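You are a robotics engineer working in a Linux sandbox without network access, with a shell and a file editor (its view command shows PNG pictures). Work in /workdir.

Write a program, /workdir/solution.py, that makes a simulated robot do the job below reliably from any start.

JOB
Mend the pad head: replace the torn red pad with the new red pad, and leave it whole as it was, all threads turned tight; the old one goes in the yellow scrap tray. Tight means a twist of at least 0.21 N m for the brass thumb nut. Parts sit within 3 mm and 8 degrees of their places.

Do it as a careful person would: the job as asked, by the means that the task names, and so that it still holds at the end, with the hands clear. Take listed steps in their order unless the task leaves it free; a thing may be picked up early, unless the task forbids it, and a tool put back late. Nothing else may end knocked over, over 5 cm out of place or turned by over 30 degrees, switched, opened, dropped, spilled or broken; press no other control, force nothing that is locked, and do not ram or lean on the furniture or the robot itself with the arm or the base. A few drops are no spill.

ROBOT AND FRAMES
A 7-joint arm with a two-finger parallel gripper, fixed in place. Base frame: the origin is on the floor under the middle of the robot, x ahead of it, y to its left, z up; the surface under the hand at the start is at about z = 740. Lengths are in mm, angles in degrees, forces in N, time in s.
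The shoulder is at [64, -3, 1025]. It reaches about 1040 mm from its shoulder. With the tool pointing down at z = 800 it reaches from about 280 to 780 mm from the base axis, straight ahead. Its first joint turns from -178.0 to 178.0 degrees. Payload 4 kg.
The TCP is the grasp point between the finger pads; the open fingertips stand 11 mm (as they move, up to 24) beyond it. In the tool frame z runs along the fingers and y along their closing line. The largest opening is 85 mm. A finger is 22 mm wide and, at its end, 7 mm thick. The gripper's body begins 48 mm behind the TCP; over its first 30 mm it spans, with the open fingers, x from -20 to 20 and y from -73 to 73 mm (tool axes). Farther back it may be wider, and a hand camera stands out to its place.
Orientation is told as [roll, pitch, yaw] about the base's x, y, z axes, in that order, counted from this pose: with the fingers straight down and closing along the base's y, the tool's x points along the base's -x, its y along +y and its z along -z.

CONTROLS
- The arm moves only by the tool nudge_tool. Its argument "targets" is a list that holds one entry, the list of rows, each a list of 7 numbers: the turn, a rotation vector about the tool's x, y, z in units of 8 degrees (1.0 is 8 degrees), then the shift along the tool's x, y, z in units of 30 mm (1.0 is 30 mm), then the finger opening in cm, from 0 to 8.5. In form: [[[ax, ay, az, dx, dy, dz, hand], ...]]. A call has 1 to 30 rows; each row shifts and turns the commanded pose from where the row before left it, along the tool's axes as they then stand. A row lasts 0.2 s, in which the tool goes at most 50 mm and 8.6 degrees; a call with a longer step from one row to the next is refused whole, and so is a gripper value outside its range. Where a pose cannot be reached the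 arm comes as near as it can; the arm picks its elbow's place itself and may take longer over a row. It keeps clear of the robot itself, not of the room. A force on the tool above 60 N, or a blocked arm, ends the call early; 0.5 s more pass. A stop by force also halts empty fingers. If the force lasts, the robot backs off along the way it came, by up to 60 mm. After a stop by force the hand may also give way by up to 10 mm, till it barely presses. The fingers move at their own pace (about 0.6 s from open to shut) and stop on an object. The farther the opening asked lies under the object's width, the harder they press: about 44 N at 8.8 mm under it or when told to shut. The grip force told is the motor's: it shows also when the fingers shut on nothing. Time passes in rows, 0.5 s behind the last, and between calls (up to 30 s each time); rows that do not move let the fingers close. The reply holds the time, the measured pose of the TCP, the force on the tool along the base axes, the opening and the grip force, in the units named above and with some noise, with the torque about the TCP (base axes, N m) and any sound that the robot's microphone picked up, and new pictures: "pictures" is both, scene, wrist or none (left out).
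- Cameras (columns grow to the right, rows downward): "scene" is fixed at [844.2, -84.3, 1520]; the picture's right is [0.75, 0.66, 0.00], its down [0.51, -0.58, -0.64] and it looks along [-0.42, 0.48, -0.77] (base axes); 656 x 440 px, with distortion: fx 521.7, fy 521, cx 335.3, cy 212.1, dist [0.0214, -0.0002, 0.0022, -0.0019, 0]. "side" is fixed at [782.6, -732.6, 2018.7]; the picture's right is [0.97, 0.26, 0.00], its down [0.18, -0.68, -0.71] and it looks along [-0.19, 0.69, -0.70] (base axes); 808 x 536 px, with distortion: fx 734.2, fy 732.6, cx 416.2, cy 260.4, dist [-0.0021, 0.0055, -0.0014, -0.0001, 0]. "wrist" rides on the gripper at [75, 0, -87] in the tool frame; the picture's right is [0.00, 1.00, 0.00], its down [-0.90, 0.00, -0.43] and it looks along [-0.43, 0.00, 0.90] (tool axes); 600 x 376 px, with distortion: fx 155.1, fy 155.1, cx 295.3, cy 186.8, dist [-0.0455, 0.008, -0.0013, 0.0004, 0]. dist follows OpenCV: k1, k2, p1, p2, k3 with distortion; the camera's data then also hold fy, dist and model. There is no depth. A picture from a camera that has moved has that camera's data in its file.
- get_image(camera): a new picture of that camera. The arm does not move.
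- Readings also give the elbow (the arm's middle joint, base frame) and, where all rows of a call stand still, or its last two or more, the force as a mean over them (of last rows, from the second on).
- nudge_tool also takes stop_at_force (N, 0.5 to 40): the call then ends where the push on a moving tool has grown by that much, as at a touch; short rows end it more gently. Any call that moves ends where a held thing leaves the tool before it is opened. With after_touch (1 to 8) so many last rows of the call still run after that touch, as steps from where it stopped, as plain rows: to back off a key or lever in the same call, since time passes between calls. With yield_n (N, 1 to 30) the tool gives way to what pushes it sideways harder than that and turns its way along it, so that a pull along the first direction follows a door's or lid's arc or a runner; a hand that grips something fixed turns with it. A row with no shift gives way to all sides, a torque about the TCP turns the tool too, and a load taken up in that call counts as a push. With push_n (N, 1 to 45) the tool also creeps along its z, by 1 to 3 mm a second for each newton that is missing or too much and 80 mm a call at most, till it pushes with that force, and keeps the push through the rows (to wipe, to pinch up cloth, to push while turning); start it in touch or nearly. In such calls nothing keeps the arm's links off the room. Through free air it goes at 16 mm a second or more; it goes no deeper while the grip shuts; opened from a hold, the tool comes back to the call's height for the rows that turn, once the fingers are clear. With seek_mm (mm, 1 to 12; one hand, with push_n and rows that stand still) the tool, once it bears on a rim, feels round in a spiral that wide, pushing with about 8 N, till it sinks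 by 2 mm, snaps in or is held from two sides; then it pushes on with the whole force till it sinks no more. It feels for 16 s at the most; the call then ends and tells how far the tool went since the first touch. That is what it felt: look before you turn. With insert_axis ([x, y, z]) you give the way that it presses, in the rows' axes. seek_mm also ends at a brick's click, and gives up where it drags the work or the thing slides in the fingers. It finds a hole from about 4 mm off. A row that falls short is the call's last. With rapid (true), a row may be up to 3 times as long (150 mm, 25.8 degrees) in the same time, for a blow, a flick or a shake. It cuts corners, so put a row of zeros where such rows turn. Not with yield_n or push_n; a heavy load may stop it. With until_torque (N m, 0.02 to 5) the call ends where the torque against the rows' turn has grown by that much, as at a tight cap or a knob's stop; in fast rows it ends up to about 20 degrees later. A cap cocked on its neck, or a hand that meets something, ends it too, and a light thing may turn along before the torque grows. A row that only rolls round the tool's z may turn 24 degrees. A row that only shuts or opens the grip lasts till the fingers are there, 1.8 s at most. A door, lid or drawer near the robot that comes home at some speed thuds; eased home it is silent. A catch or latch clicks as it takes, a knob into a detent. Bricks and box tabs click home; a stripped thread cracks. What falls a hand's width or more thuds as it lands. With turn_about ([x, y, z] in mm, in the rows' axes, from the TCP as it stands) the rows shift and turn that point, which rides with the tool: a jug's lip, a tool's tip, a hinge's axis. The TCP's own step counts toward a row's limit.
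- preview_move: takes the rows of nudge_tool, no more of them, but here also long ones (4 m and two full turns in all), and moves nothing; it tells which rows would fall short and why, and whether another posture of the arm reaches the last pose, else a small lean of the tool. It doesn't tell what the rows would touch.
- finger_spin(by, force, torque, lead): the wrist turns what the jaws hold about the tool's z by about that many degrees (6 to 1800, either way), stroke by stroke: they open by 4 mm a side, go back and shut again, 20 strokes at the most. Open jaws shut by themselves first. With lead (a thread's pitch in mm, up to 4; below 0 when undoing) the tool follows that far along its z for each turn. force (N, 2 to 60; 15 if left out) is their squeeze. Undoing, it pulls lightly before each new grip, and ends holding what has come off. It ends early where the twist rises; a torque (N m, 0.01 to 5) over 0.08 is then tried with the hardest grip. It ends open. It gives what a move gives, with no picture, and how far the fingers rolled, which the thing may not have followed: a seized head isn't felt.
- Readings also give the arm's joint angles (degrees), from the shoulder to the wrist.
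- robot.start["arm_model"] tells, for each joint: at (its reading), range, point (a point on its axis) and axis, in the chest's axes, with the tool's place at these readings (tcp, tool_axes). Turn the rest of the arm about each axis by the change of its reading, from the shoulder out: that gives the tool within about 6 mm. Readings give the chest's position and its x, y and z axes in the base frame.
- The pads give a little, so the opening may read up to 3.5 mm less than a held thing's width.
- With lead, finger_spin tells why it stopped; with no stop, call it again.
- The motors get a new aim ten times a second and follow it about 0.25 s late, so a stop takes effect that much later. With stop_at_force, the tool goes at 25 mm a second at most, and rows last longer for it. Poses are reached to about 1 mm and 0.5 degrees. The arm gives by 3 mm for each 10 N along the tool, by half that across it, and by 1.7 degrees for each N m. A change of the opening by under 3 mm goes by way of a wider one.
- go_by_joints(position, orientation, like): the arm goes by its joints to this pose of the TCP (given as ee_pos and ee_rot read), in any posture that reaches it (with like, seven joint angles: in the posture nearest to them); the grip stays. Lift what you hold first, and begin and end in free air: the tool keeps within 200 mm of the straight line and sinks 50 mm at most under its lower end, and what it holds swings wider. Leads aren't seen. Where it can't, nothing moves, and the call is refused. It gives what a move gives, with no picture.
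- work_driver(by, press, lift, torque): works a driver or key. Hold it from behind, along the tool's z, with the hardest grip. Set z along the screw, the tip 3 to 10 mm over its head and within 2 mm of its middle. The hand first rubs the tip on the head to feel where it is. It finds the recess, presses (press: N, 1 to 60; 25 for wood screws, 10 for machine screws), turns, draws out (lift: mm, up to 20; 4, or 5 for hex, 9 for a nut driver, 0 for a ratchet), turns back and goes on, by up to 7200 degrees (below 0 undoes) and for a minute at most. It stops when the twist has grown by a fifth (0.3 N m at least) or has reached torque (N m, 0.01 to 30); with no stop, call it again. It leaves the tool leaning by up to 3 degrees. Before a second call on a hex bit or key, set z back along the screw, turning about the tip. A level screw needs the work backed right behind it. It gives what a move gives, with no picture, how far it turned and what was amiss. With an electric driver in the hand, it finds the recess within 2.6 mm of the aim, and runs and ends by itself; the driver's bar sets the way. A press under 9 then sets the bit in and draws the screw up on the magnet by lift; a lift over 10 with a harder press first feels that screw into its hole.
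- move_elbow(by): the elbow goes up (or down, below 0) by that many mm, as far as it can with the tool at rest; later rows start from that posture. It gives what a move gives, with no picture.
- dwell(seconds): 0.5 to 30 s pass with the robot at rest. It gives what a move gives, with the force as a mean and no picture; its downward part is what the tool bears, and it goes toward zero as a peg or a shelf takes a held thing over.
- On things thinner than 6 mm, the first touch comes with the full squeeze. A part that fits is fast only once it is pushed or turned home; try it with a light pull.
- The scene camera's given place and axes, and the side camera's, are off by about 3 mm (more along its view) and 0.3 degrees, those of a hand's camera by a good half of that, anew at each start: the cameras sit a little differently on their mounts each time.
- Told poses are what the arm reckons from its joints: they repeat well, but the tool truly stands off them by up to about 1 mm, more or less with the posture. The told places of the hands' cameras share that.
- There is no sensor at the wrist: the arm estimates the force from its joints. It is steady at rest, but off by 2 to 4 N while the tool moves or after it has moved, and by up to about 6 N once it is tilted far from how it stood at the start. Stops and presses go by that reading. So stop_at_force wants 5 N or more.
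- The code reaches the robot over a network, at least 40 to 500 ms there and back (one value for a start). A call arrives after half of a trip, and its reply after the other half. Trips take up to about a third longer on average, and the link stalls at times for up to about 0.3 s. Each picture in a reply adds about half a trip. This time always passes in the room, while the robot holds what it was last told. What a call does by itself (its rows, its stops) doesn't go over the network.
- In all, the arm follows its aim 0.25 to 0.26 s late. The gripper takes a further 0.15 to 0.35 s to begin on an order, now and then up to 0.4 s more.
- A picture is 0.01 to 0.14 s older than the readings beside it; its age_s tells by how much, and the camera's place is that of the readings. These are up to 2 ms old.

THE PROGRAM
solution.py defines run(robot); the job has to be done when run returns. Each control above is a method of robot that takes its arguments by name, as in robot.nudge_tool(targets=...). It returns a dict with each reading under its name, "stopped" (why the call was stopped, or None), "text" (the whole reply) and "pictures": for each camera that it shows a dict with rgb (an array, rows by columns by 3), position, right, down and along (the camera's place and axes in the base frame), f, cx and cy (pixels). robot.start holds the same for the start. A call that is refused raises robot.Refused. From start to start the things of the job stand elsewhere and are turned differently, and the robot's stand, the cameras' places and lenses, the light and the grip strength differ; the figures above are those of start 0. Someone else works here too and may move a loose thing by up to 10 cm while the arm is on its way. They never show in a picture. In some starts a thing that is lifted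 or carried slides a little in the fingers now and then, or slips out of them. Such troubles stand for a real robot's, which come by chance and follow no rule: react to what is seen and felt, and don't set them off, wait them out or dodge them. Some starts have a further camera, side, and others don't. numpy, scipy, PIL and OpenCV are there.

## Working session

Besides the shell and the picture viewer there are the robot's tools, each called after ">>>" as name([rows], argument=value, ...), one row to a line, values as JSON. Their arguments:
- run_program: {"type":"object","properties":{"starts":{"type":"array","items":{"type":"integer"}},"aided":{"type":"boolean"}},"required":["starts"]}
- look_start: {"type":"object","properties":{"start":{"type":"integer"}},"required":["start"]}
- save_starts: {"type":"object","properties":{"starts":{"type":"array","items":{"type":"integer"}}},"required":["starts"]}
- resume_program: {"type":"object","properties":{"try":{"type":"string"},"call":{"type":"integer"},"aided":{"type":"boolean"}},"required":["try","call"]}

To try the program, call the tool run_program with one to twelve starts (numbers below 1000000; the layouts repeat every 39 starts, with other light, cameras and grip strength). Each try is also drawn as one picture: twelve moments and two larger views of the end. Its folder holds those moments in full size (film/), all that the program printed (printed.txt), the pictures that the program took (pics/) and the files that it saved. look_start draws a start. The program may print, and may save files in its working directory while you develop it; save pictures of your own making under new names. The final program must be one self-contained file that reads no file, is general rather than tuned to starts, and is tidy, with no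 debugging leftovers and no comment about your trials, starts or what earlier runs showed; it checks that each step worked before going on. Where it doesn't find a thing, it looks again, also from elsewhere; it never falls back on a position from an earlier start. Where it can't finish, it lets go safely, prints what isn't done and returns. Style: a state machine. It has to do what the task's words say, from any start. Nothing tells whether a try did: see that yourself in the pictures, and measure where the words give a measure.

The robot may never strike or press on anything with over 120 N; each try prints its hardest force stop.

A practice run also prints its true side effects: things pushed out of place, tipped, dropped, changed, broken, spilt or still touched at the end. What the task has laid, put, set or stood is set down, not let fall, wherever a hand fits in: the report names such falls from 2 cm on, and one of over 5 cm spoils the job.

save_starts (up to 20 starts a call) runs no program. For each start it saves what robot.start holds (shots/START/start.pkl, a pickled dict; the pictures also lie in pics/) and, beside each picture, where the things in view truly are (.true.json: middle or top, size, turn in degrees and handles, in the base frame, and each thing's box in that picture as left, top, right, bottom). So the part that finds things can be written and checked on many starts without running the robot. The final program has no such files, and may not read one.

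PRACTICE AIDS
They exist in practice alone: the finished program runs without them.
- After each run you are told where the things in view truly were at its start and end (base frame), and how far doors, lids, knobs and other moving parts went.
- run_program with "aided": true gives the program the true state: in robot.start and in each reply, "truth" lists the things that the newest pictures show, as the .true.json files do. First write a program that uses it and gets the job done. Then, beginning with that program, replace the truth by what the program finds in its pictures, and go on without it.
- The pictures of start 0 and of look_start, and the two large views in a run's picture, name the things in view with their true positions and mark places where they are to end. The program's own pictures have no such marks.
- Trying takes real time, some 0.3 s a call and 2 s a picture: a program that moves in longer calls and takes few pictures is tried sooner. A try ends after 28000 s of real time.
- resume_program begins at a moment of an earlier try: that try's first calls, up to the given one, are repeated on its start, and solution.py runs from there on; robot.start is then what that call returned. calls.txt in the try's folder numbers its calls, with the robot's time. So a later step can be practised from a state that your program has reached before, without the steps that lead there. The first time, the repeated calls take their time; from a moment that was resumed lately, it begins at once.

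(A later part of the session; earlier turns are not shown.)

>>> run_program(starts=[15,16,17,20,22,26,31,33,36,60,67,68], aided=true)

```text
start 15: the program ran to its end; ended at 2791 s after 986 calls; force stops 0; side effects: none; picture: runs/030_start15/film.png
truly, at the start (base frame, mm): blue printing pad middle [433.0, 501.0, 783.0], turned -45.0 degrees; new red pad middle [203.0, 563.0, 761.0], turned 56.0 degrees; white printing pad middle [500.0, 433.0, 783.0], turned -45.0 degrees; clamp plate middle [467.0, 467.0, 777.0], turned -45.0 degrees; dust cover middle [467.0, 467.0, 796.0], turned -45.0 degrees; brass thumb nut middle [392.0, 541.0, 788.0], turned -45.0 degrees; brass thumb nut middle [541.0, 393.0, 788.0], turned -45.0 degrees; torn red pad middle [467.0, 467.0, 783.0], turned -45.0 degrees; yellow scrap tray top [604.0, 206.0, 744.0], turned -45.0 degrees; pad head middle [467.0, 467.0, 771.0], turned -45.0 degrees; scrap tray middle [604.0, 206.0, 760.0], turned -45.0 degrees
truly, at the end (base frame, mm): blue printing pad middle [433.0, 501.0, 783.0], turned -45.0 degrees; new red pad middle [467.0, 467.0, 783.0], turned 135.0 degrees; white printing pad middle [500.0, 433.0, 783.0], turned -45.0 degrees; clamp plate middle [467.0, 467.0, 777.0], turned -45.0 degrees; dust cover middle [467.0, 467.0, 796.0], turned -45.0 degrees; brass thumb nut middle [392.0, 541.0, 788.0], turned -41.0 degrees; brass thumb nut middle [541.0, 393.0, 788.0], turned -55.0 degrees; torn red pad middle [607.0, 207.0, 765.0], turned 91.0 degrees; yellow scrap tray top [604.0, 206.0, 744.0], turned -45.0 degrees; pad head middle [467.0, 467.0, 771.0], turned -45.0 degrees; scrap tray middle [604.0, 206.0, 760.0], turned -45.0 degrees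; leaflet middle [624.0, 643.0, 873.0], turned -36.0 degrees
Done: the new pad is in, both nuts are tight, the cover is on, the torn pad is in the tray.
PARK#40 PARK#91 PARK#169 PARK#248 SCRAP#313 FIT#436 LIFT#493 FIT#573 FIT#657 PARK#683 FIT#898

start 16: the program ran to its end; ended at 1404 s after 605 calls; force stops 0; side effects: none; picture: runs/030_start16/film.png
truly, at the start (base frame, mm): blue printing pad middle [468.0, 465.0, 783.0], turned -45.0 degrees; new red pad middle [314.0, 519.0, 761.0], turned -166.0 degrees; white printing pad middle [536.0, 397.0, 783.0], turned -45.0 degrees; clamp plate middle [502.0, 431.0, 777.0], turned -45.0 degrees; dust cover middle [502.0, 431.0, 796.0], turned -45.0 degrees; brass thumb nut middle [428.0, 506.0, 788.0], turned -45.0 degrees; brass thumb nut middle [576.0, 357.0, 788.0], turned -45.0 degrees; torn red pad middle [502.0, 431.0, 783.0], turned -45.0 degrees; yellow scrap tray top [703.0, 196.0, 744.0], turned -67.0 degrees; pad head middle [502.0, 431.0, 771.0], turned -45.0 degrees; leaflet middle [532.0, 654.0, 873.0], turned -47.0 degrees
truly, at the end (base frame, mm): blue printing pad middle [468.0, 465.0, 783.0], turned -45.0 degrees; new red pad middle [502.0, 431.0, 783.0], turned -46.0 degrees; white printing pad middle [536.0, 397.0, 783.0], turned -45.0 degrees; clamp plate middle [502.0, 431.0, 777.0], turned -45.0 degrees; dust cover middle [502.0, 431.0, 796.0], turned -45.0 degrees; brass thumb nut middle [428.0, 506.0, 788.0], turned -25.0 degrees; brass thumb nut middle [576.0, 357.0, 788.0], turned 37.0 degrees; torn red pad middle [703.0, 195.0, 765.0], turned -45.0 degrees; yellow scrap tray top [703.0, 196.0, 744.0], turned -67.0 degrees; pad head middle [502.0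, 431.0, 771.0], turned -45.0 degrees; leaflet middle [532.0, 654.0, 873.0], turned -47.0 degrees; scrap tray middle [703.0, 196.0, 760.0], turned -67.0 degrees
Done: the new pad is in, both nuts are tight, the cover is on, the torn pad is in the tray.
PARK#134 FIT#213 FIT#350 FIT#496

start 17: the program ran to its end; ended at 1807 s after 663 calls; force stops 0; side effects: none; picture: runs/030_start17/film.png
truly, at the start (base frame, mm): blue printing pad middle [468.0, 465.0, 783.0], turned -45.0 degrees; new red pad middle [355.0, 572.0, 761.0], turned -21.0 degrees; white printing pad middle [536.0, 398.0, 783.0], turned -45.0 degrees; clamp plate middle [502.0, 432.0, 777.0], turned -45.0 degrees; dust cover middle [502.0, 432.0, 796.0], turned -45.0 degrees; brass thumb nut middle [428.0, 506.0, 788.0], turned -45.0 degrees; brass thumb nut middle [576.0, 357.0, 788.0], turned -45.0 degrees; torn red pad middle [502.0, 432.0, 783.0], turned -45.0 degrees; yellow scrap tray top [681.0, 244.0, 744.0], turned -60.0 degrees; scrap tray middle [681.0, 244.0, 760.0], turned -60.0 degrees
truly, at the end (base frame, mm): blue printing pad middle [468.0, 466.0, 783.0], turned -45.0 degrees; new red pad middle [502.0, 432.0, 783.0], turned -46.0 degrees; white printing pad middle [536.0, 398.0, 783.0], turned -45.0 degrees; clamp plate middle [502.0, 432.0, 777.0], turned -45.0 degrees; dust cover middle [502.0, 432.0, 796.0], turned 135.0 degrees; brass thumb nut middle [427.0, 506.0, 788.0], turned -21.0 degrees; brass thumb nut middle [576.0, 358.0, 788.0], turned -58.0 degrees; torn red pad middle [678.0, 239.0, 765.0], turned -105.0 degrees; yellow scrap tray top [681.0, 243.0, 744.0], turned -60.0 degrees; pad head middle [502.0, 432.0, 771.0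], turned -45.0 degrees; scrap tray middle [681.0, 243.0, 760.0], turned -60.0 degrees
Done: the new pad is in, both nuts are tight, the cover is on, the torn pad is in the tray.
PARK#39 PARK#147 PARK#191 SCRAP#241 PICK#257 PICK#274 PICK#290 PICK#307 FIT#576

start 20: the program ran to its end; ended at 1109 s after 375 calls; force stops 0; side effects: none; picture: runs/030_start20/film.png
truly, at the start (base frame, mm): blue printing pad middle [468.0, 536.0, 783.0], turned -45.0 degrees; new red pad middle [403.0, 693.0, 761.0], turned -100.0 degrees; white printing pad middle [536.0, 468.0, 783.0], turned -45.0 degrees; clamp plate middle [502.0, 502.0, 777.0], turned -45.0 degrees; dust cover middle [502.0, 502.0, 796.0], turned -45.0 degrees; brass thumb nut middle [428.0, 576.0, 788.0], turned -45.0 degrees; brass thumb nut middle [576.0, 428.0, 788.0], turned -45.0 degrees; torn red pad middle [502.0, 502.0, 783.0], turned -45.0 degrees; yellow scrap tray top [695.0, 267.0, 744.0], turned -56.0 degrees; pad head middle [502.0, 502.0, 771.0], turned -45.0 degrees; scrap tray middle [695.0, 267.0, 760.0], turned -56.0 degrees
truly, at the end (base frame, mm): blue printing pad middle [467.0, 536.0, 783.0], turned -45.0 degrees; new red pad middle [403.0, 693.0, 761.0], turned -100.0 degrees; white printing pad middle [536.0, 469.0, 783.0], turned -45.0 degrees; clamp plate middle [425.0, 424.0, 746.0], turned -45.0 degrees; dust cover middle [234.0, 573.0, 756.0], turned -45.0 degrees; brass thumb nut middle [658.0, 389.0, 748.0], turned 18.0 degrees; brass thumb nut middle [558.0, 317.0, 748.0], turned 29.0 degrees; torn red pad middle [583.0, 355.0, 757.0], turned 36.0 degrees; yellow scrap tray top [695.0, 267.0, 744.0], turned -56.0 degrees; pad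 head middle [501.0, 502.0, 771.0], turned -45.0 degrees; scrap tray middle [695.0, 267.0, 760.0], turned -56.0 degrees
Stopped, because there is no free place for the torn pad. Not done: torn pad not put in the tray; new pad not fitted; clamp plate not fitted; thumb nut not fitted; thumb nut not fitted; dust cover not fitted
PARK#119 PARK#158 SCRAP#234 LOCATE#296 PARK#360 PARK#361 PARK#362 PARK#363 PARK#364 PARK#365 PARK#366 PARK#367 GIVE_UP#373

start 22: the program ran to its end; ended at 1783 s after 710 calls; force stops 0; side effects: none; picture: runs/030_start22/film.png
truly, at the start (base frame, mm): blue printing pad middle [503.0, 430.0, 783.0], turned -45.0 degrees; new red pad middle [434.0, 656.0, 761.0], turned -159.0 degrees; white printing pad middle [571.0, 362.0, 783.0], turned -45.0 degrees; clamp plate middle [537.0, 396.0, 777.0], turned -45.0 degrees; dust cover middle [537.0, 396.0, 796.0], turned -45.0 degrees; brass thumb nut middle [463.0, 470.0, 788.0], turned -45.0 degrees; brass thumb nut middle [612.0, 322.0, 788.0], turned -45.0 degrees; torn red pad middle [537.0, 396.0, 783.0], turned -45.0 degrees; yellow scrap tray top [789.0, 221.0, 744.0], turned -22.0 degrees; pad head middle [537.0, 396.0, 771.0], turned -45.0 degrees
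truly, at the end (base frame, mm): blue printing pad middle [503.0, 430.0, 783.0], turned -45.0 degrees; new red pad middle [537.0, 396.0, 783.0], turned 45.0 degrees; white printing pad middle [571.0, 362.0, 783.0], turned -45.0 degrees; clamp plate middle [537.0, 397.0, 777.0], turned -45.0 degrees; dust cover middle [538.0, 397.0, 796.0], turned -45.0 degrees; brass thumb nut middle [463.0, 470.0, 788.0], turned -19.0 degrees; brass thumb nut middle [612.0, 322.0, 788.0], turned 72.0 degrees; torn red pad middle [788.0, 216.0, 765.0], turned -135.0 degrees; yellow scrap tray top [790.0, 220.0, 744.0], turned -22.0 degrees; pad head middle [537.0, 396.0, 771.0], turned -45.0 degrees; scrap tray middle [790.0, 220.0, 760.0], turned -22.0 degrees
Done: the new pad is in, both nuts are tight, the cover is on, the torn pad is in the tray.
PARK#40 PARK#161 PARK#207 SCRAP#256 FIT#344 FIT#427

start 26: the program ran to its end; ended at 1966 s after 844 calls; force stops 0; side effects: none; picture: runs/030_start26/film.png
truly, at the start (base frame, mm): blue printing pad middle [433.0, 572.0, 783.0], turned -45.0 degrees; new red pad middle [249.0, 675.0, 761.0], turned -90.0 degrees; white printing pad middle [500.0, 504.0, 783.0], turned -45.0 degrees; clamp plate middle [466.0, 538.0, 777.0], turned -45.0 degrees; dust cover middle [466.0, 538.0, 796.0], turned -45.0 degrees; brass thumb nut middle [392.0, 612.0, 788.0], turned -45.0 degrees; brass thumb nut middle [541.0, 463.0, 788.0], turned -45.0 degrees; torn red pad middle [466.0, 538.0, 783.0], turned -45.0 degrees; yellow scrap tray top [711.0, 447.0, 744.0], turned -36.0 degrees
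truly, at the end (base frame, mm): blue printing pad middle [432.0, 572.0, 783.0], turned -45.0 degrees; new red pad middle [466.0, 538.0, 783.0], turned 44.0 degrees; white printing pad middle [500.0, 504.0, 783.0], turned -45.0 degrees; clamp plate middle [466.0, 537.0, 777.0], turned -45.0 degrees; dust cover middle [467.0, 537.0, 796.0], turned -45.0 degrees; brass thumb nut middle [392.0, 612.0, 788.0], turned 170.0 degrees; brass thumb nut middle [540.0, 463.0, 788.0], turned -3.0 degrees; torn red pad middle [717.0, 453.0, 765.0], turned -119.0 degrees; yellow scrap tray top [715.0, 456.0, 744.0], turned -40.0 degrees; pad head middle [466.0, 538.0, 771.0], turned -45.0 degrees; leaflet middle [516.0, 796.0, 873.0], turned -27.0 degrees; scrap tray middle [715.0, 456.0, 760.0], turned -40.0 degrees
Done: the new pad is in, both nuts are tight, the cover is on, the torn pad is in the tray.
PARK#40 PARK#101 PARK#176 SCRAP#245 PICK#269 PICK#286 PICK#302 PICK#319 PICK#335 PICK#351 PICK#371 PICK#390 PARK#421 FIT#492 FIT#602 FIT#675

start 31: the program ran to its end; ended at 1945 s after 742 calls; force stops 0; side effects: none; picture: runs/030_start31/film.png
truly, at the start (base frame, mm): blue printing pad middle [503.0, 501.0, 783.0], turned -45.0 degrees; new red pad middle [327.0, 761.0, 761.0], turned -171.0 degrees; white printing pad middle [571.0, 433.0, 783.0], turned -45.0 degrees; clamp plate middle [537.0, 467.0, 777.0], turned -45.0 degrees; dust cover middle [537.0, 467.0, 796.0], turned -45.0 degrees; brass thumb nut middle [463.0, 541.0, 788.0], turned -45.0 degrees; brass thumb nut middle [612.0, 392.0, 788.0], turned -45.0 degrees; torn red pad middle [537.0, 467.0, 783.0], turned -45.0 degrees; yellow scrap tray top [669.0, 272.0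, 744.0], turned -55.0 degrees
truly, at the end (base frame, mm): blue printing pad middle [504.0, 500.0, 783.0], turned -45.0 degrees; new red pad middle [538.0, 466.0, 783.0], turned -135.0 degrees; white printing pad middle [571.0, 432.0, 783.0], turned -45.0 degrees; clamp plate middle [538.0, 466.0, 777.0], turned -45.0 degrees; dust cover middle [618.0, 131.0, 756.0], turned -45.0 degrees; brass thumb nut middle [325.0, 510.0, 748.0], turned 91.0 degrees; brass thumb nut middle [628.0, 300.0, 752.0], turned 88.0 degrees; torn red pad middle [666.0, 275.0, 765.0], turned 76.0 degrees; yellow scrap tray top [669.0, 272.0, 744.0], turned -55.0 degrees; pad head middle [537.0, 466.0, 771.0], turned -45.0 degrees; scrap tray middle [669.0, 272.0, 760.0], turned -55.0 degrees; leaflet middle [711.0, 665.0, 873.0], turned -30.0 degrees
Stopped, because the thumb nut isn't seen. Not done: thumb nut not fitted; thumb nut not fitted; dust cover not fitted
PARK#40 PARK#131 PARK#224 SCRAP#274 PARK#357 FIT#446 FIT#511 LOCATE#565 LOCATE#622 LOCATE#678 LOCATE#740

start 33: the program ran to its end; ended at 759 s after 245 calls; force stops 0; side effects: none; picture: runs/030_start33/film.png
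truly, at the start (base frame, mm): blue printing pad middle [433.0, 572.0, 783.0], turned -45.0 degrees; new red pad middle [334.0, 730.0, 761.0], turned 172.0 degrees; white printing pad middle [500.0, 504.0, 783.0], turned -45.0 degrees; clamp plate middle [466.0, 538.0, 777.0], turned -45.0 degrees; dust cover middle [466.0, 538.0, 796.0], turned -45.0 degrees; brass thumb nut middle [392.0, 612.0, 788.0], turned -45.0 degrees; brass thumb nut middle [541.0, 463.0, 788.0], turned -45.0 degrees; torn red pad middle [466.0, 538.0, 783.0], turned -45.0 degrees; yellow scrap tray top [547.0, 294.0, 744.0], turned -53.0 degrees; scrap tray middle [547.0, 294.0, 760.0], turned -53.0 degrees; pad head middle [466.0, 538.0, 771.0], turned -45.0 degrees
truly, at the end (base frame, mm): blue printing pad middle [433.0, 572.0, 783.0], turned -45.0 degrees; new red pad middle [334.0, 730.0, 761.0], turned 172.0 degrees; white printing pad middle [501.0, 504.0, 783.0], turned -45.0 degrees; clamp plate middle [467.0, 538.0, 777.0], turned -45.0 degrees; dust cover middle [523.0, 509.0, 797.0], turned -50.0 degrees; brass thumb nut middle [392.0, 612.0, 788.0], turned -45.0 degrees; brass thumb nut middle [541.0, 464.0, 788.0], turned -45.0 degrees; torn red pad middle [467.0, 538.0, 783.0], turned -45.0 degrees; yellow scrap tray top [547.0, 294.0, 744.0], turned -53.0 degrees; pad head middle [467.0, 538.0, 771.0], turned -45.0 degrees; scrap tray middle [547.0, 294.0, 760.0], turned -53.0 degrees; leaflet middle [705.0, 659.0, 873.0], turned -26.0 degrees
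Stopped, because the hand finds no room to take the dust cover. Not done: dust cover not taken off; thumb nut not taken off; thumb nut not taken off; clamp plate not taken off; torn pad not put in the tray; new pad not fitted; clamp plate not fitted; thumb nut not fitted; thumb nut not fitted; dust cover not fitted
PARK#40 LIFT#57 PICK#114 PICK#160 PICK#171 PICK#181 PICK#191 PICK#202 PICK#212 PICK#223 PICK#233 PICK#243

start 36: the program ran to its end; ended at 1414 s after 613 calls; force stops 0; side effects: none; picture: runs/030_start36/film.png
truly, at the start (base frame, mm): blue printing pad middle [433.0, 359.0, 783.0], turned -45.0 degrees; new red pad middle [219.0, 339.0, 761.0], turned 111.0 degrees; white printing pad middle [501.0, 292.0, 783.0], turned -45.0 degrees; clamp plate middle [467.0, 325.0, 777.0], turned -45.0 degrees; dust cover middle [467.0, 325.0, 796.0], turned -45.0 degrees; brass thumb nut middle [392.0, 400.0, 788.0], turned -45.0 degrees; brass thumb nut middle [541.0, 251.0, 788.0], turned -45.0 degrees; torn red pad middle [467.0, 325.0, 783.0], turned -45.0 degrees; yellow scrap tray top [652.0, 105.0, 744.0], turned -75.0 degrees; pad head middle [467.0, 325.0, 771.0], turned -45.0 degrees; leaflet middle [554.0, 555.0, 873.0], turned -30.0 degrees; scrap tray middle [652.0, 105.0, 760.0], turned -75.0 degrees
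truly, at the end (base frame, mm): blue printing pad middle [433.0, 360.0, 783.0], turned -45.0 degrees; new red pad middle [466.0, 325.0, 783.0], turned -45.0 degrees; white printing pad middle [500.0, 291.0, 783.0], turned -45.0 degrees; clamp plate middle [466.0, 325.0, 777.0], turned -45.0 degrees; dust cover middle [467.0, 325.0, 796.0], turned 135.0 degrees; brass thumb nut middle [392.0, 400.0, 788.0], turned -38.0 degrees; brass thumb nut middle [541.0, 251.0, 788.0], turned 108.0 degrees; torn red pad middle [656.0, 103.0, 765.0], turned -120.0 degrees; yellow scrap tray top [652.0, 105.0, 744.0], turned -75.0 degrees; pad head middle [466.0, 325.0, 771.0], turned -45.0 degrees; scrap tray middle [652.0, 105.0, 760.0], turned -75.0 degrees; leaflet middle [554.0, 555.0, 873.0], turned -30.0 degrees
Done: the new pad is in, both nuts are tight, the cover is on, the torn pad is in the tray.
SCRAP#164 FIT#225 PARK#276 FIT#368 FIT#527

start 60: the program ran to its end; ended at 1636 s after 665 calls; force stops 0; side effects: none; picture: runs/030_start60/film.png
truly, at the start (base frame, mm): blue printing pad middle [503.0, 501.0, 783.0], turned -45.0 degrees; new red pad middle [516.0, 598.0, 761.0], turned 144.0 degrees; white printing pad middle [571.0, 433.0, 783.0], turned -45.0 degrees; clamp plate middle [537.0, 467.0, 777.0], turned -45.0 degrees; dust cover middle [537.0, 467.0, 796.0], turned -45.0 degrees; brass thumb nut middle [463.0, 541.0, 788.0], turned -45.0 degrees; brass thumb nut middle [611.0, 393.0, 788.0], turned -45.0 degrees; torn red pad middle [537.0, 467.0, 783.0], turned -45.0 degrees; yellow scrap tray top [732.0, 272.0, 744.0], turned -19.0 degrees; pad head middle [537.0, 467.0, 771.0], turned -45.0 degrees; scrap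 tray middle [732.0, 272.0, 760.0], turned -19.0 degrees
truly, at the end (base frame, mm): blue printing pad middle [504.0, 501.0, 783.0], turned -45.0 degrees; new red pad middle [538.0, 467.0, 783.0], turned -135.0 degrees; white printing pad middle [572.0, 433.0, 783.0], turned -45.0 degrees; clamp plate middle [538.0, 466.0, 777.0], turned -45.0 degrees; dust cover middle [538.0, 467.0, 796.0], turned -45.0 degrees; brass thumb nut middle [463.0, 541.0, 788.0], turned 5.0 degrees; brass thumb nut middle [612.0, 393.0, 788.0], turned 156.0 degrees; torn red pad middle [732.0, 270.0, 765.0], turned -105.0 degrees; yellow scrap tray top [732.0, 272.0, 744.0], turned -19.0 degrees; pad head middle [538.0, 467.0, 771.0], turned -45.0 degrees; scrap tray middle [732.0, 272.0, 760.0], turned -19.0 degrees; leaflet middle [736.0, 622.0, 873.0], turned -49.0 degrees
Done: the new pad is in, both nuts are tight, the cover is on, the torn pad is in the tray.
PARK#40 PICK#64 PARK#165 PARK#205 PARK#284 FIT#377 FIT#576

start 67: the program ran to its end; ended at 2211 s after 881 calls; force stops 0; side effects: none; picture: runs/030_start67/film.png
truly, at the start (base frame, mm): blue printing pad middle [539.0, 465.0, 783.0], turned -45.0 degrees; new red pad middle [395.0, 580.0, 761.0], turned 13.0 degrees; white printing pad middle [607.0, 398.0, 783.0], turned -45.0 degrees; clamp plate middle [573.0, 432.0, 777.0], turned -45.0 degrees; dust cover middle [573.0, 432.0, 796.0], turned -45.0 degrees; brass thumb nut middle [498.0, 506.0, 788.0], turned -45.0 degrees; brass thumb nut middle [647.0, 357.0, 788.0], turned -45.0 degrees; torn red pad middle [573.0, 432.0, 783.0], turned -45.0 degrees; yellow scrap tray top [680.0, 213.0, 744.0], turned -55.0 degrees
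truly, at the end (base frame, mm): blue printing pad middle [539.0, 466.0, 783.0], turned -45.0 degrees; new red pad middle [573.0, 432.0, 783.0], turned -45.0 degrees; white printing pad middle [607.0, 398.0, 783.0], turned -45.0 degrees; clamp plate middle [573.0, 432.0, 777.0], turned -45.0 degrees; dust cover middle [572.0, 432.0, 796.0], turned -45.0 degrees; brass thumb nut middle [499.0, 506.0, 788.0], turned -136.0 degrees; brass thumb nut middle [647.0, 357.0, 788.0], turned 36.0 degrees; torn red pad middle [677.0, 208.0, 765.0], turned -105.0 degrees; yellow scrap tray top [680.0, 213.0, 744.0], turned -55.0 degrees; pad head middle [573.0, 431.0, 771.0], turned -45.0 degrees; scrap tray middle [680.0, 213.0, 760.0], turned -55.0 degrees; leaflet middle [712.0, 586.0, 873.0], turned -48.0 degrees
Done: the new pad is in, both nuts are tight, the cover is on, the torn pad is in the tray.
PARK#40 PARK#137 PARK#214 PARK#269 SCRAP#319 PICK#419 FIT#493 FIT#591 PICK#715 FIT#794

start 68: the program ran to its end; ended at 1666 s after 696 calls; force stops 0; side effects: none; picture: runs/030_start68/film.png
truly, at the start (base frame, mm): blue printing pad middle [433.0, 501.0, 783.0], turned -45.0 degrees; new red pad middle [148.0, 611.0, 761.0], turned 12.0 degrees; white printing pad middle [500.0, 433.0, 783.0], turned -45.0 degrees; clamp plate middle [467.0, 467.0, 777.0], turned -45.0 degrees; dust cover middle [467.0, 467.0, 796.0], turned -45.0 degrees; brass thumb nut middle [392.0, 541.0, 788.0], turned -45.0 degrees; brass thumb nut middle [541.0, 393.0, 788.0], turned -45.0 degrees; torn red pad middle [467.0, 467.0, 783.0], turned -45.0 degrees; yellow scrap tray top [592.0, 213.0, 744.0], turned -37.0 degrees; pad head middle [467.0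, 467.0, 771.0], turned -45.0 degrees
truly, at the end (base frame, mm): blue printing pad middle [433.0, 501.0, 783.0], turned -45.0 degrees; new red pad middle [467.0, 466.0, 783.0], turned -45.0 degrees; white printing pad middle [501.0, 432.0, 783.0], turned -45.0 degrees; clamp plate middle [466.0, 466.0, 777.0], turned -45.0 degrees; dust cover middle [467.0, 466.0, 796.0], turned -45.0 degrees; brass thumb nut middle [392.0, 541.0, 788.0], turned 46.0 degrees; brass thumb nut middle [541.0, 392.0, 788.0], turned 19.0 degrees; torn red pad middle [593.0, 216.0, 765.0], turned -45.0 degrees; yellow scrap tray top [592.0, 213.0, 744.0], turned -37.0 degrees; pad head middle [467.0, 466.0, 771.0], turned -45.0 degrees; scrap tray middle [592.0, 213.0, 760.0], turned -37.0 degrees
Done: the new pad is in, both nuts are tight, the cover is on, the torn pad is in the tray.
PARK#40 PARK#108 PARK#152 PARK#245 FIT#324 FIT#399 PICK#519 FIT#607
```

```bash
cd /workdir && ls && wc -l src/*.py
```

```text
build.py
dev
dump.py
dump.txt
dump2.py
pics
runs
shots
solution.py
src
start0
  112 src/a_geometry.py
  224 src/b_shapes.py
  278 src/c_vision.py
  168 src/d_arm.py
  227 src/e_bench.py
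  587 src/f_job.py
  110 src/z_dev.py
 1706 total
```

```bash
cd /workdir && cat src/a_geometry.py src/b_shapes.py
```

```text
"""Mend the pad head: swap its torn red pad for the new one and close it up again.

Lengths are in mm, angles in degrees and forces in N. A pose is a 4x4 matrix in the base
frame. A thing's own frame lies in the middle of its underside, z up and x along its length.
The hand's frame lies at the TCP, z toward the wrist and y along the closing line.
"""
import contextlib
import copy
import enum
import functools
import itertools
from dataclasses import dataclass

import cv2
import numpy as np
from scipy.ndimage import maximum_filter1d
from scipy.optimize import least_squares
from scipy.spatial.transform import Rotation


# ---------------------------------------------------------------- geometry

def frame(x=0.0, y=0.0, z=0.0, yaw=0.0, pitch=0.0, roll=0.0):
    pose = np.eye(4)
    pose[:3, :3] = Rotation.from_euler("ZYX", [yaw, pitch, roll], degrees=True).as_matrix()
    pose[:3, 3] = x, y, z
    return pose


def motion(steps):
    """Poses for steps given as shift and rotation vector (..., 6)."""
    steps = np.asarray(steps, float)
    poses = np.tile(np.eye(4), steps.shape[:-1] + (1, 1))
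    poses[..., :3, :3] = Rotation.from_rotvec(steps[..., 3:], degrees=True).as_matrix()
    poses[..., :3, 3] = steps[..., :3]
    return poses


def step_between(start, end):
    """Shift and rotation vector that lead from one pose to another, in the first one's axes."""
    step = inverse(start) @ end
    return np.r_[step[:3, 3], Rotation.from_matrix(step[:3, :3]).as_rotvec(degrees=True)]


def inverse(pose):
    return np.linalg.inv(pose)


def place(pose, points):
    return np.asarray(points) @ np.swapaxes(pose[..., :3, :3], -1, -2) + pose[..., None, :3, 3]


def shifted(pose, shift):
    moved = pose.copy()
    moved[:3, 3] += shift
    return moved


def raised(pose, height):
    return shifted(pose, (0, 0, height))


def distance(first, second):
    return float(np.linalg.norm(first[:3, 3] - second[:3, 3]))


def wrap(angle):
    return (angle + 180) % 360 - 180


def bearing(vector):
    return float(np.degrees(np.arctan2(vector[1], vector[0])))


def tilt_of(pose):
    return float(np.degrees(np.arccos(np.clip(pose[2, 2], -1, 1))))


def yaw_of(pose):
    """The turn about the vertical that is left when the tilt is taken out."""
    return float(np.degrees(np.arctan2(pose[1, 0] - pose[0, 1], pose[0, 0] + pose[1, 1])))


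def levelled(pose, z=None):
    return frame(pose[0, 3], pose[1, 3], pose[2, 3] if z is None else z, yaw_of(pose))


def spots_round(centre, radius, spacing=8.0):
    """A grid of places (x, y) within a circle."""
    ticks = np.arange(-radius, radius + 1, spacing)
    grid = np.array(list(itertools.product(ticks, ticks)))
    return grid[np.linalg.norm(grid, axis=1) <= radius] + centre[:2]


def block(length, width, bottom, top, x=0.0, y=0.0):
    return np.array(list(itertools.product((x - length / 2, x + length / 2),
                                           (y - width / 2, y + width / 2), (bottom, top))), float)


def lathe(profile, x=0.0, y=0.0):
    """Points on a round body whose profile is given as (diameter, height) pairs."""
    angles = np.linspace(0, 2 * np.pi, 24, endpoint=False)
    return np.array([(x + diameter / 2 * np.cos(angle), y + diameter / 2 * np.sin(angle), z)
                     for diameter, z in profile for angle in angles])


def shell(points, spacing):
    """Points spread over the faces of the box that bounds the given points."""
    low, high = points.min(0), points.max(0)
    ticks = [np.linspace(a, b, int(np.ceil((b - a) / spacing)) + 1) for a, b in zip(low, high)]
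    grid = np.array(list(itertools.product(*ticks)))
    return grid[((grid == low) | (grid == high)).any(1)]


# ---------------------------------------------------------------- the things of the job

GREEN, RED, YELLOW, BLUE, PALE, OTHER, UNSEEN = range(7)
BRIGHT, DARK = (1, 0, 0), (-1, 0, 0)
REDDISH, BLUISH, NOT_BLUE = (1, -1, 0), (-1, 0, 1), (1, 0, -1)

TABLE_GUESS = 740.0
STUDS = (-105.0, 105.0)
POCKETS = (-48.0, 0.0, 48.0)
PAD_SEAT, PLATE_SEAT, PLATE_TOP, THREAD_START = 22.0, 31.0, 40.0, 48.0
LEAD = 1.25


@dataclass
class Patch:
    """A convex body of one colour; other colours in `also` may show on or before it.

    A shiny body may glare white instead.
    """
    points: np.ndarray
    colour: int
    also: tuple = ()
    weight: float = 1.0
    shiny: bool = False


@dataclass
class Outline:
    """A convex body that stands out in a mix of R, G and B; without one it only hides others.

    With a `side` of 1 it shows only from above, with -1 only from below. Where it is brighter
    than `sheer`, what is round it may be brighter still.
    """
    points: np.ndarray
    mix: tuple = None
    side: int = 0
    sheer: float = np.inf


@dataclass
class Grip:
    """A way to hold a part: its width there, the heights on it that the fingertips go to from above
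    and from below, how far the fingers are told to close beyond that width, and the turns, the
    shifts along the part and the pitches at which it can be had.

    On their way there the fingers stand wider by one of the `spares`. A hand that `leans` toward
    one finger reaches farther. A `sideways` grip spans the part's height.
    """
    width: float
    tips: tuple
    squeeze: float
    spins: range
    alongs: tuple = (0,)
    pitches: tuple = range(-170, 181, 10)
    leans: tuple = (0,)
    spares: tuple = (18, 10)
    sideways: bool = False


@dataclass
class Shape:
    """How a thing looks, the boxes that it fills, and how it is handled.

    The first grip is the one to fit it with, and `entry` is how far it sinks into its place.
    `rests` are the tilts at which it lies still on the table, and `steepest` is the most that it
    tilts when it leans on something. On its side it shows its `profile`. Edges that lie close
    together can make it seem shifted by up to `blur`.
    """
    patches: list
    outlines: list
    bodies: list
    grips: tuple = ()
    symmetry: int = 2
    entry: float = 3.0
    rests: tuple = (0,)
    steepest: float = 180.0
    profile: tuple = ()
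    blur: float = 0.0


ANY_WAY, FOUR_WAYS, ACROSS, ALONG = range(0, 360, 15), range(0, 360, 90), range(0, 360, 180), range(90, 360, 180)

DOME = lathe([(32.3, 9), (33.3, 20), (32.6, 26), (28.5, 32), (21.6, 37), (14.5, 40.5), (5, 42.8)])
PAD = Shape(
    patches=[Patch(DOME, RED, weight=2), Patch(block(42, 42, 8, 9), PALE, (RED,))],
    outlines=[Outline(DOME, REDDISH), Outline(block(41.6, 41.6, 9, 9), BRIGHT, side=1)],
    profile=(Outline(DOME, REDDISH), Outline(block(41.6, 41.6, 0, 9), BRIGHT, sheer=0)),
    bodies=[block(42, 42, 0, 9), block(32, 32, 9, 30), block(22, 22, 30, 43)],
    grips=(Grip(42, (3.7, 12), 7, FOUR_WAYS), Grip(33.5, (12.5,), 5, ANY_WAY, pitches=range(-70, 71, 10)),
           Grip(43, (-7,), 6, FOUR_WAYS, pitches=range(-40, 41, 10), sideways=True)),
    symmetry=4, rests=(0, 105), steepest=145)

NUT = Shape(
    patches=[Patch(lathe([(30, 8), (30, 16)]), YELLOW, (PALE,), shiny=True)],
    outlines=[Outline(lathe([(29.7, 16)]), BRIGHT, side=1), Outline(lathe([(8.5, 16)]), DARK, side=1),
              Outline(lathe([(29.7, 4)]), BRIGHT, side=-1), Outline(lathe([(9, 0)]), DARK, side=-1)],
    profile=(Outline(lathe([(29.7, 4), (29.7, 16)]), NOT_BLUE), Outline(lathe([(22, 0), (22, 4)]), NOT_BLUE)),
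    bodies=[lathe([(22, 0), (29.5, 4), (29.5, 16)])],
    grips=(Grip(30, (3.5, 13), 9, ANY_WAY), Grip(16, (-5,), 9, ANY_WAY, pitches=(0,), sideways=True)),
    symmetry=24, entry=5, rests=(0, 90, 180), blur=1.2)

PLATE = Shape(
    patches=[Patch(block(55, 56, 0, 9, x), BLUE, (PALE,)) for x in (-95.5, 95.5)]
    + [Patch(block(136, 10, 3, 12, y=y), BLUE, (PALE,), 0.5) for y in (-23, 23)],
    outlines=[Outline(block(246.8, 56.5, 8.7, 8.7), BLUISH)]
    + [Outline(lathe([(9.5, 8.8)], x), NOT_BLUE) for x in STUDS]
    + [Outline(lathe([(36.4, 12)], x), NOT_BLUE) for x in POCKETS],
    profile=(Outline(block(246.4, 56.4, 0, 9.5), BLUISH),),
    bodies=[block(246, 56, 0, 9), block(146, 51, 9, 12)],
    grips=(Grip(56, (1.5, 9), 8, ACROSS, (0, -37, 37, -74, 74)),
           Grip(19, (1.5,), 9, ALONG, (-24, 24), pitches=range(-20, 21, 10)),
           Grip(9, (0,), 9, ACROSS, (-85, 85), pitches=(0,), spares=(75,), sideways=True)),
    entry=22, steepest=90)

LID = block(149.2, 55.4, 31.8, 31.8)
COVER = Shape(
    patches=[Patch(block(150, 56, 28, 32), PALE, (OTHER,))],
    outlines=[Outline(LID, BRIGHT, sheer=150)],
    bodies=[block(150, 56, 0, 32)],
    grips=(*(Grip(56, tips, 5.5, ACROSS, (0, -22, 22, -45, 45)) for tips in ((12, 20), (20, 12))),
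           Grip(59, (13, 19), 8.5, ACROSS, (0, -45, 45), pitches=(0, 180), leans=range(-16, 17, 4), spares=(14, 8)),
           Grip(33, (12,), 6.5, ACROSS, (0, -45, 45), pitches=(0,), leans=range(-16, 17, 4), sideways=True)),
    rests=(0, 90, 180), blur=1.9)

FIXTURE = Shape(
    patches=[Patch(block(292, 84, 12, 14), PALE, (BLUE, YELLOW, RED, OTHER), weight=2),
             Patch(block(246, 56, 14, 28), BLUE)],
    outlines=[Outline(block(292, 84.1, 13.6, 13.6), BRIGHT)]
    + [Outline(lathe([(8, 16)], x, y), DARK) for x in (-136, 136) for y in (-30, 30)],
    bodies=[block(292, 84, 0, 14), block(246, 56, 14, 25)]
    + [block(side, side, 25, top, x) for x in STUDS for side, top in ((20, 31), (8, 53))])

HEAD = Shape(
    patches=[Patch(lathe([(30, 50), (30, 56)], x), YELLOW, (PALE,)) for x in STUDS]
    + [Patch(block(48, 56, 31, 40, x), BLUE, (YELLOW, PALE)) for x in (-99, 99)] + FIXTURE.patches[:1],
    outlines=FIXTURE.outlines + [Outline(block(246, 56, 14, 40)), Outline(block(150, 56, 40, 72))]
    + [Outline(face.points + (x, 0, PLATE_TOP), face.mix) for x in STUDS for face in NUT.outlines[:2]],
    bodies=FIXTURE.bodies)

TRAY_FLOOR = 4.0
TRAY = Shape(
    patches=[Patch(np.vstack([block(128, 98, 0, 0), block(152, 92, 38, 38), block(122, 122, 38, 38)]),
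                   YELLOW)],
    outlines=[],
    bodies=[block(16, 112, 0, 41, x=x) for x in (-69, 69)]
    + [block(142, 16, 0, 41, y=y) for y in (-54, 54)])

SHEET = place(frame(z=4, roll=60), block(420, 300, 0, 0, y=150))
LEAFLET = Shape(
    patches=[Patch(SHEET, PALE, (BLUE, YELLOW, RED))],
    outlines=[Outline(SHEET, BRIGHT)],
    bodies=[block(424, 156 - 0.57 * z, z, z + 12, y=78 + 0.285 * z) for z in range(0, 265, 12)],
    symmetry=1)


class Thing:
    """A thing on the table: where it is, where it belongs and where it may be put by."""

    def __init__(self, name, shape, pose):
        self.name, self.shape, self.pose = name, shape, pose
        self.seat, self.spot = pose, None
        self.skin = np.vstack([shell(body, 12) for body in shape.bodies])
        self.height = self.skin[:, 2].max()
        self.is_round = shape.symmetry > 2

    def gap_to(self, points, pose=None):
        """The least distance of the points from the thing; below zero if one is inside."""
        local = place(inverse(self.pose if pose is None else pose), points)[:, None]
        beyond = np.maximum(np.min(self.shape.bodies, 1) - local, local - np.max(self.shape.bodies, 1))
        return float((np.linalg.norm(np.maximum(beyond, 0), axis=-1) + np.minimum(beyond.max(-1), 0)).min())

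    def twin_near(self, pose, other):
        """Of all poses that look like the given one, the one that is turned most like the other."""
        twins = [pose @ frame(yaw=yaw) for yaw in np.arange(0, 360, 360 / self.shape.symmetry)]
        return max(twins, key=lambda twin: np.trace(twin[:3, :3].T @ other[:3, :3]))

    def is_seated(self, pose):
        return distance(pose, self.seat) < 2 and tilt_of(pose) < 3

    def upturned(self, pose):
        return pose @ frame(z=self.height, roll=180)

    def stood_up(self):
        """The pose that it takes when it is tipped upright on its lower long edge."""
        side = np.sign(self.pose[2, 1])
        edge = frame(y=-side * self.skin[:, 1].max())
        slope = -np.degrees(np.arcsin(self.pose[2, 0]))
        foot = frame(*(self.pose @ edge)[:3, 3], bearing(self.pose[:, 0]), slope, 90 * side)
        return foot @ inverse(edge @ frame(z=self.height / 3))

    def standoff(self, hand):
        """The step back along its axis from which a hand can rise without touching the thing."""
        local = place(inverse(hand) @ self.pose, self.skin)
        step = frame(z=local[np.abs(local[:, 0]) < 40, 2].max(initial=-20) + 35)
        while min(self.gap_to(place(raised(hand @ step, rise), hand_skin(30))) for rise in range(0, 150, 15)) < 8:
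            step = step @ frame(z=10)
        return step


def finger_reach(opening):
    """How far the fingertips stand beyond the TCP."""
    return float(np.interp(opening, [0, 30, 42, 56, 70, 85], [24, 23.4, 22.3, 19.8, 16.2, 11]))


def finger_blocks(opening):
    tip = -finger_reach(opening)
    return [block(length, outer - inner, tip + bottom, tip + top, y=side * (opening + inner + outer) / 2)
            for side in (-1, 1)
            for length, inner, outer, bottom, top in ((22, 0, 7.5, 0, 6), (22, 0, 14.5, 6, 38),
                                                      (28, 8, 33, 39, 62))]


def hand_blocks(opening):
    """Boxes round the fingers, the gripper's body, the wrist and the cameras on them."""
    return finger_blocks(opening) + [
        block(40, 146, 48, 80), block(76, 100, 80, 150), block(92, 92, 150, 330),
        block(36, 40, 70, 115, x=-76), block(42, 44, 65, 115, x=51), block(40, 92, 145, 185, x=-58)]


@functools.cache
def hand_skin(opening):
    return np.vstack([shell(body, 11 if body[0, 2] < 45 else 22) for body in hand_blocks(opening)])
```

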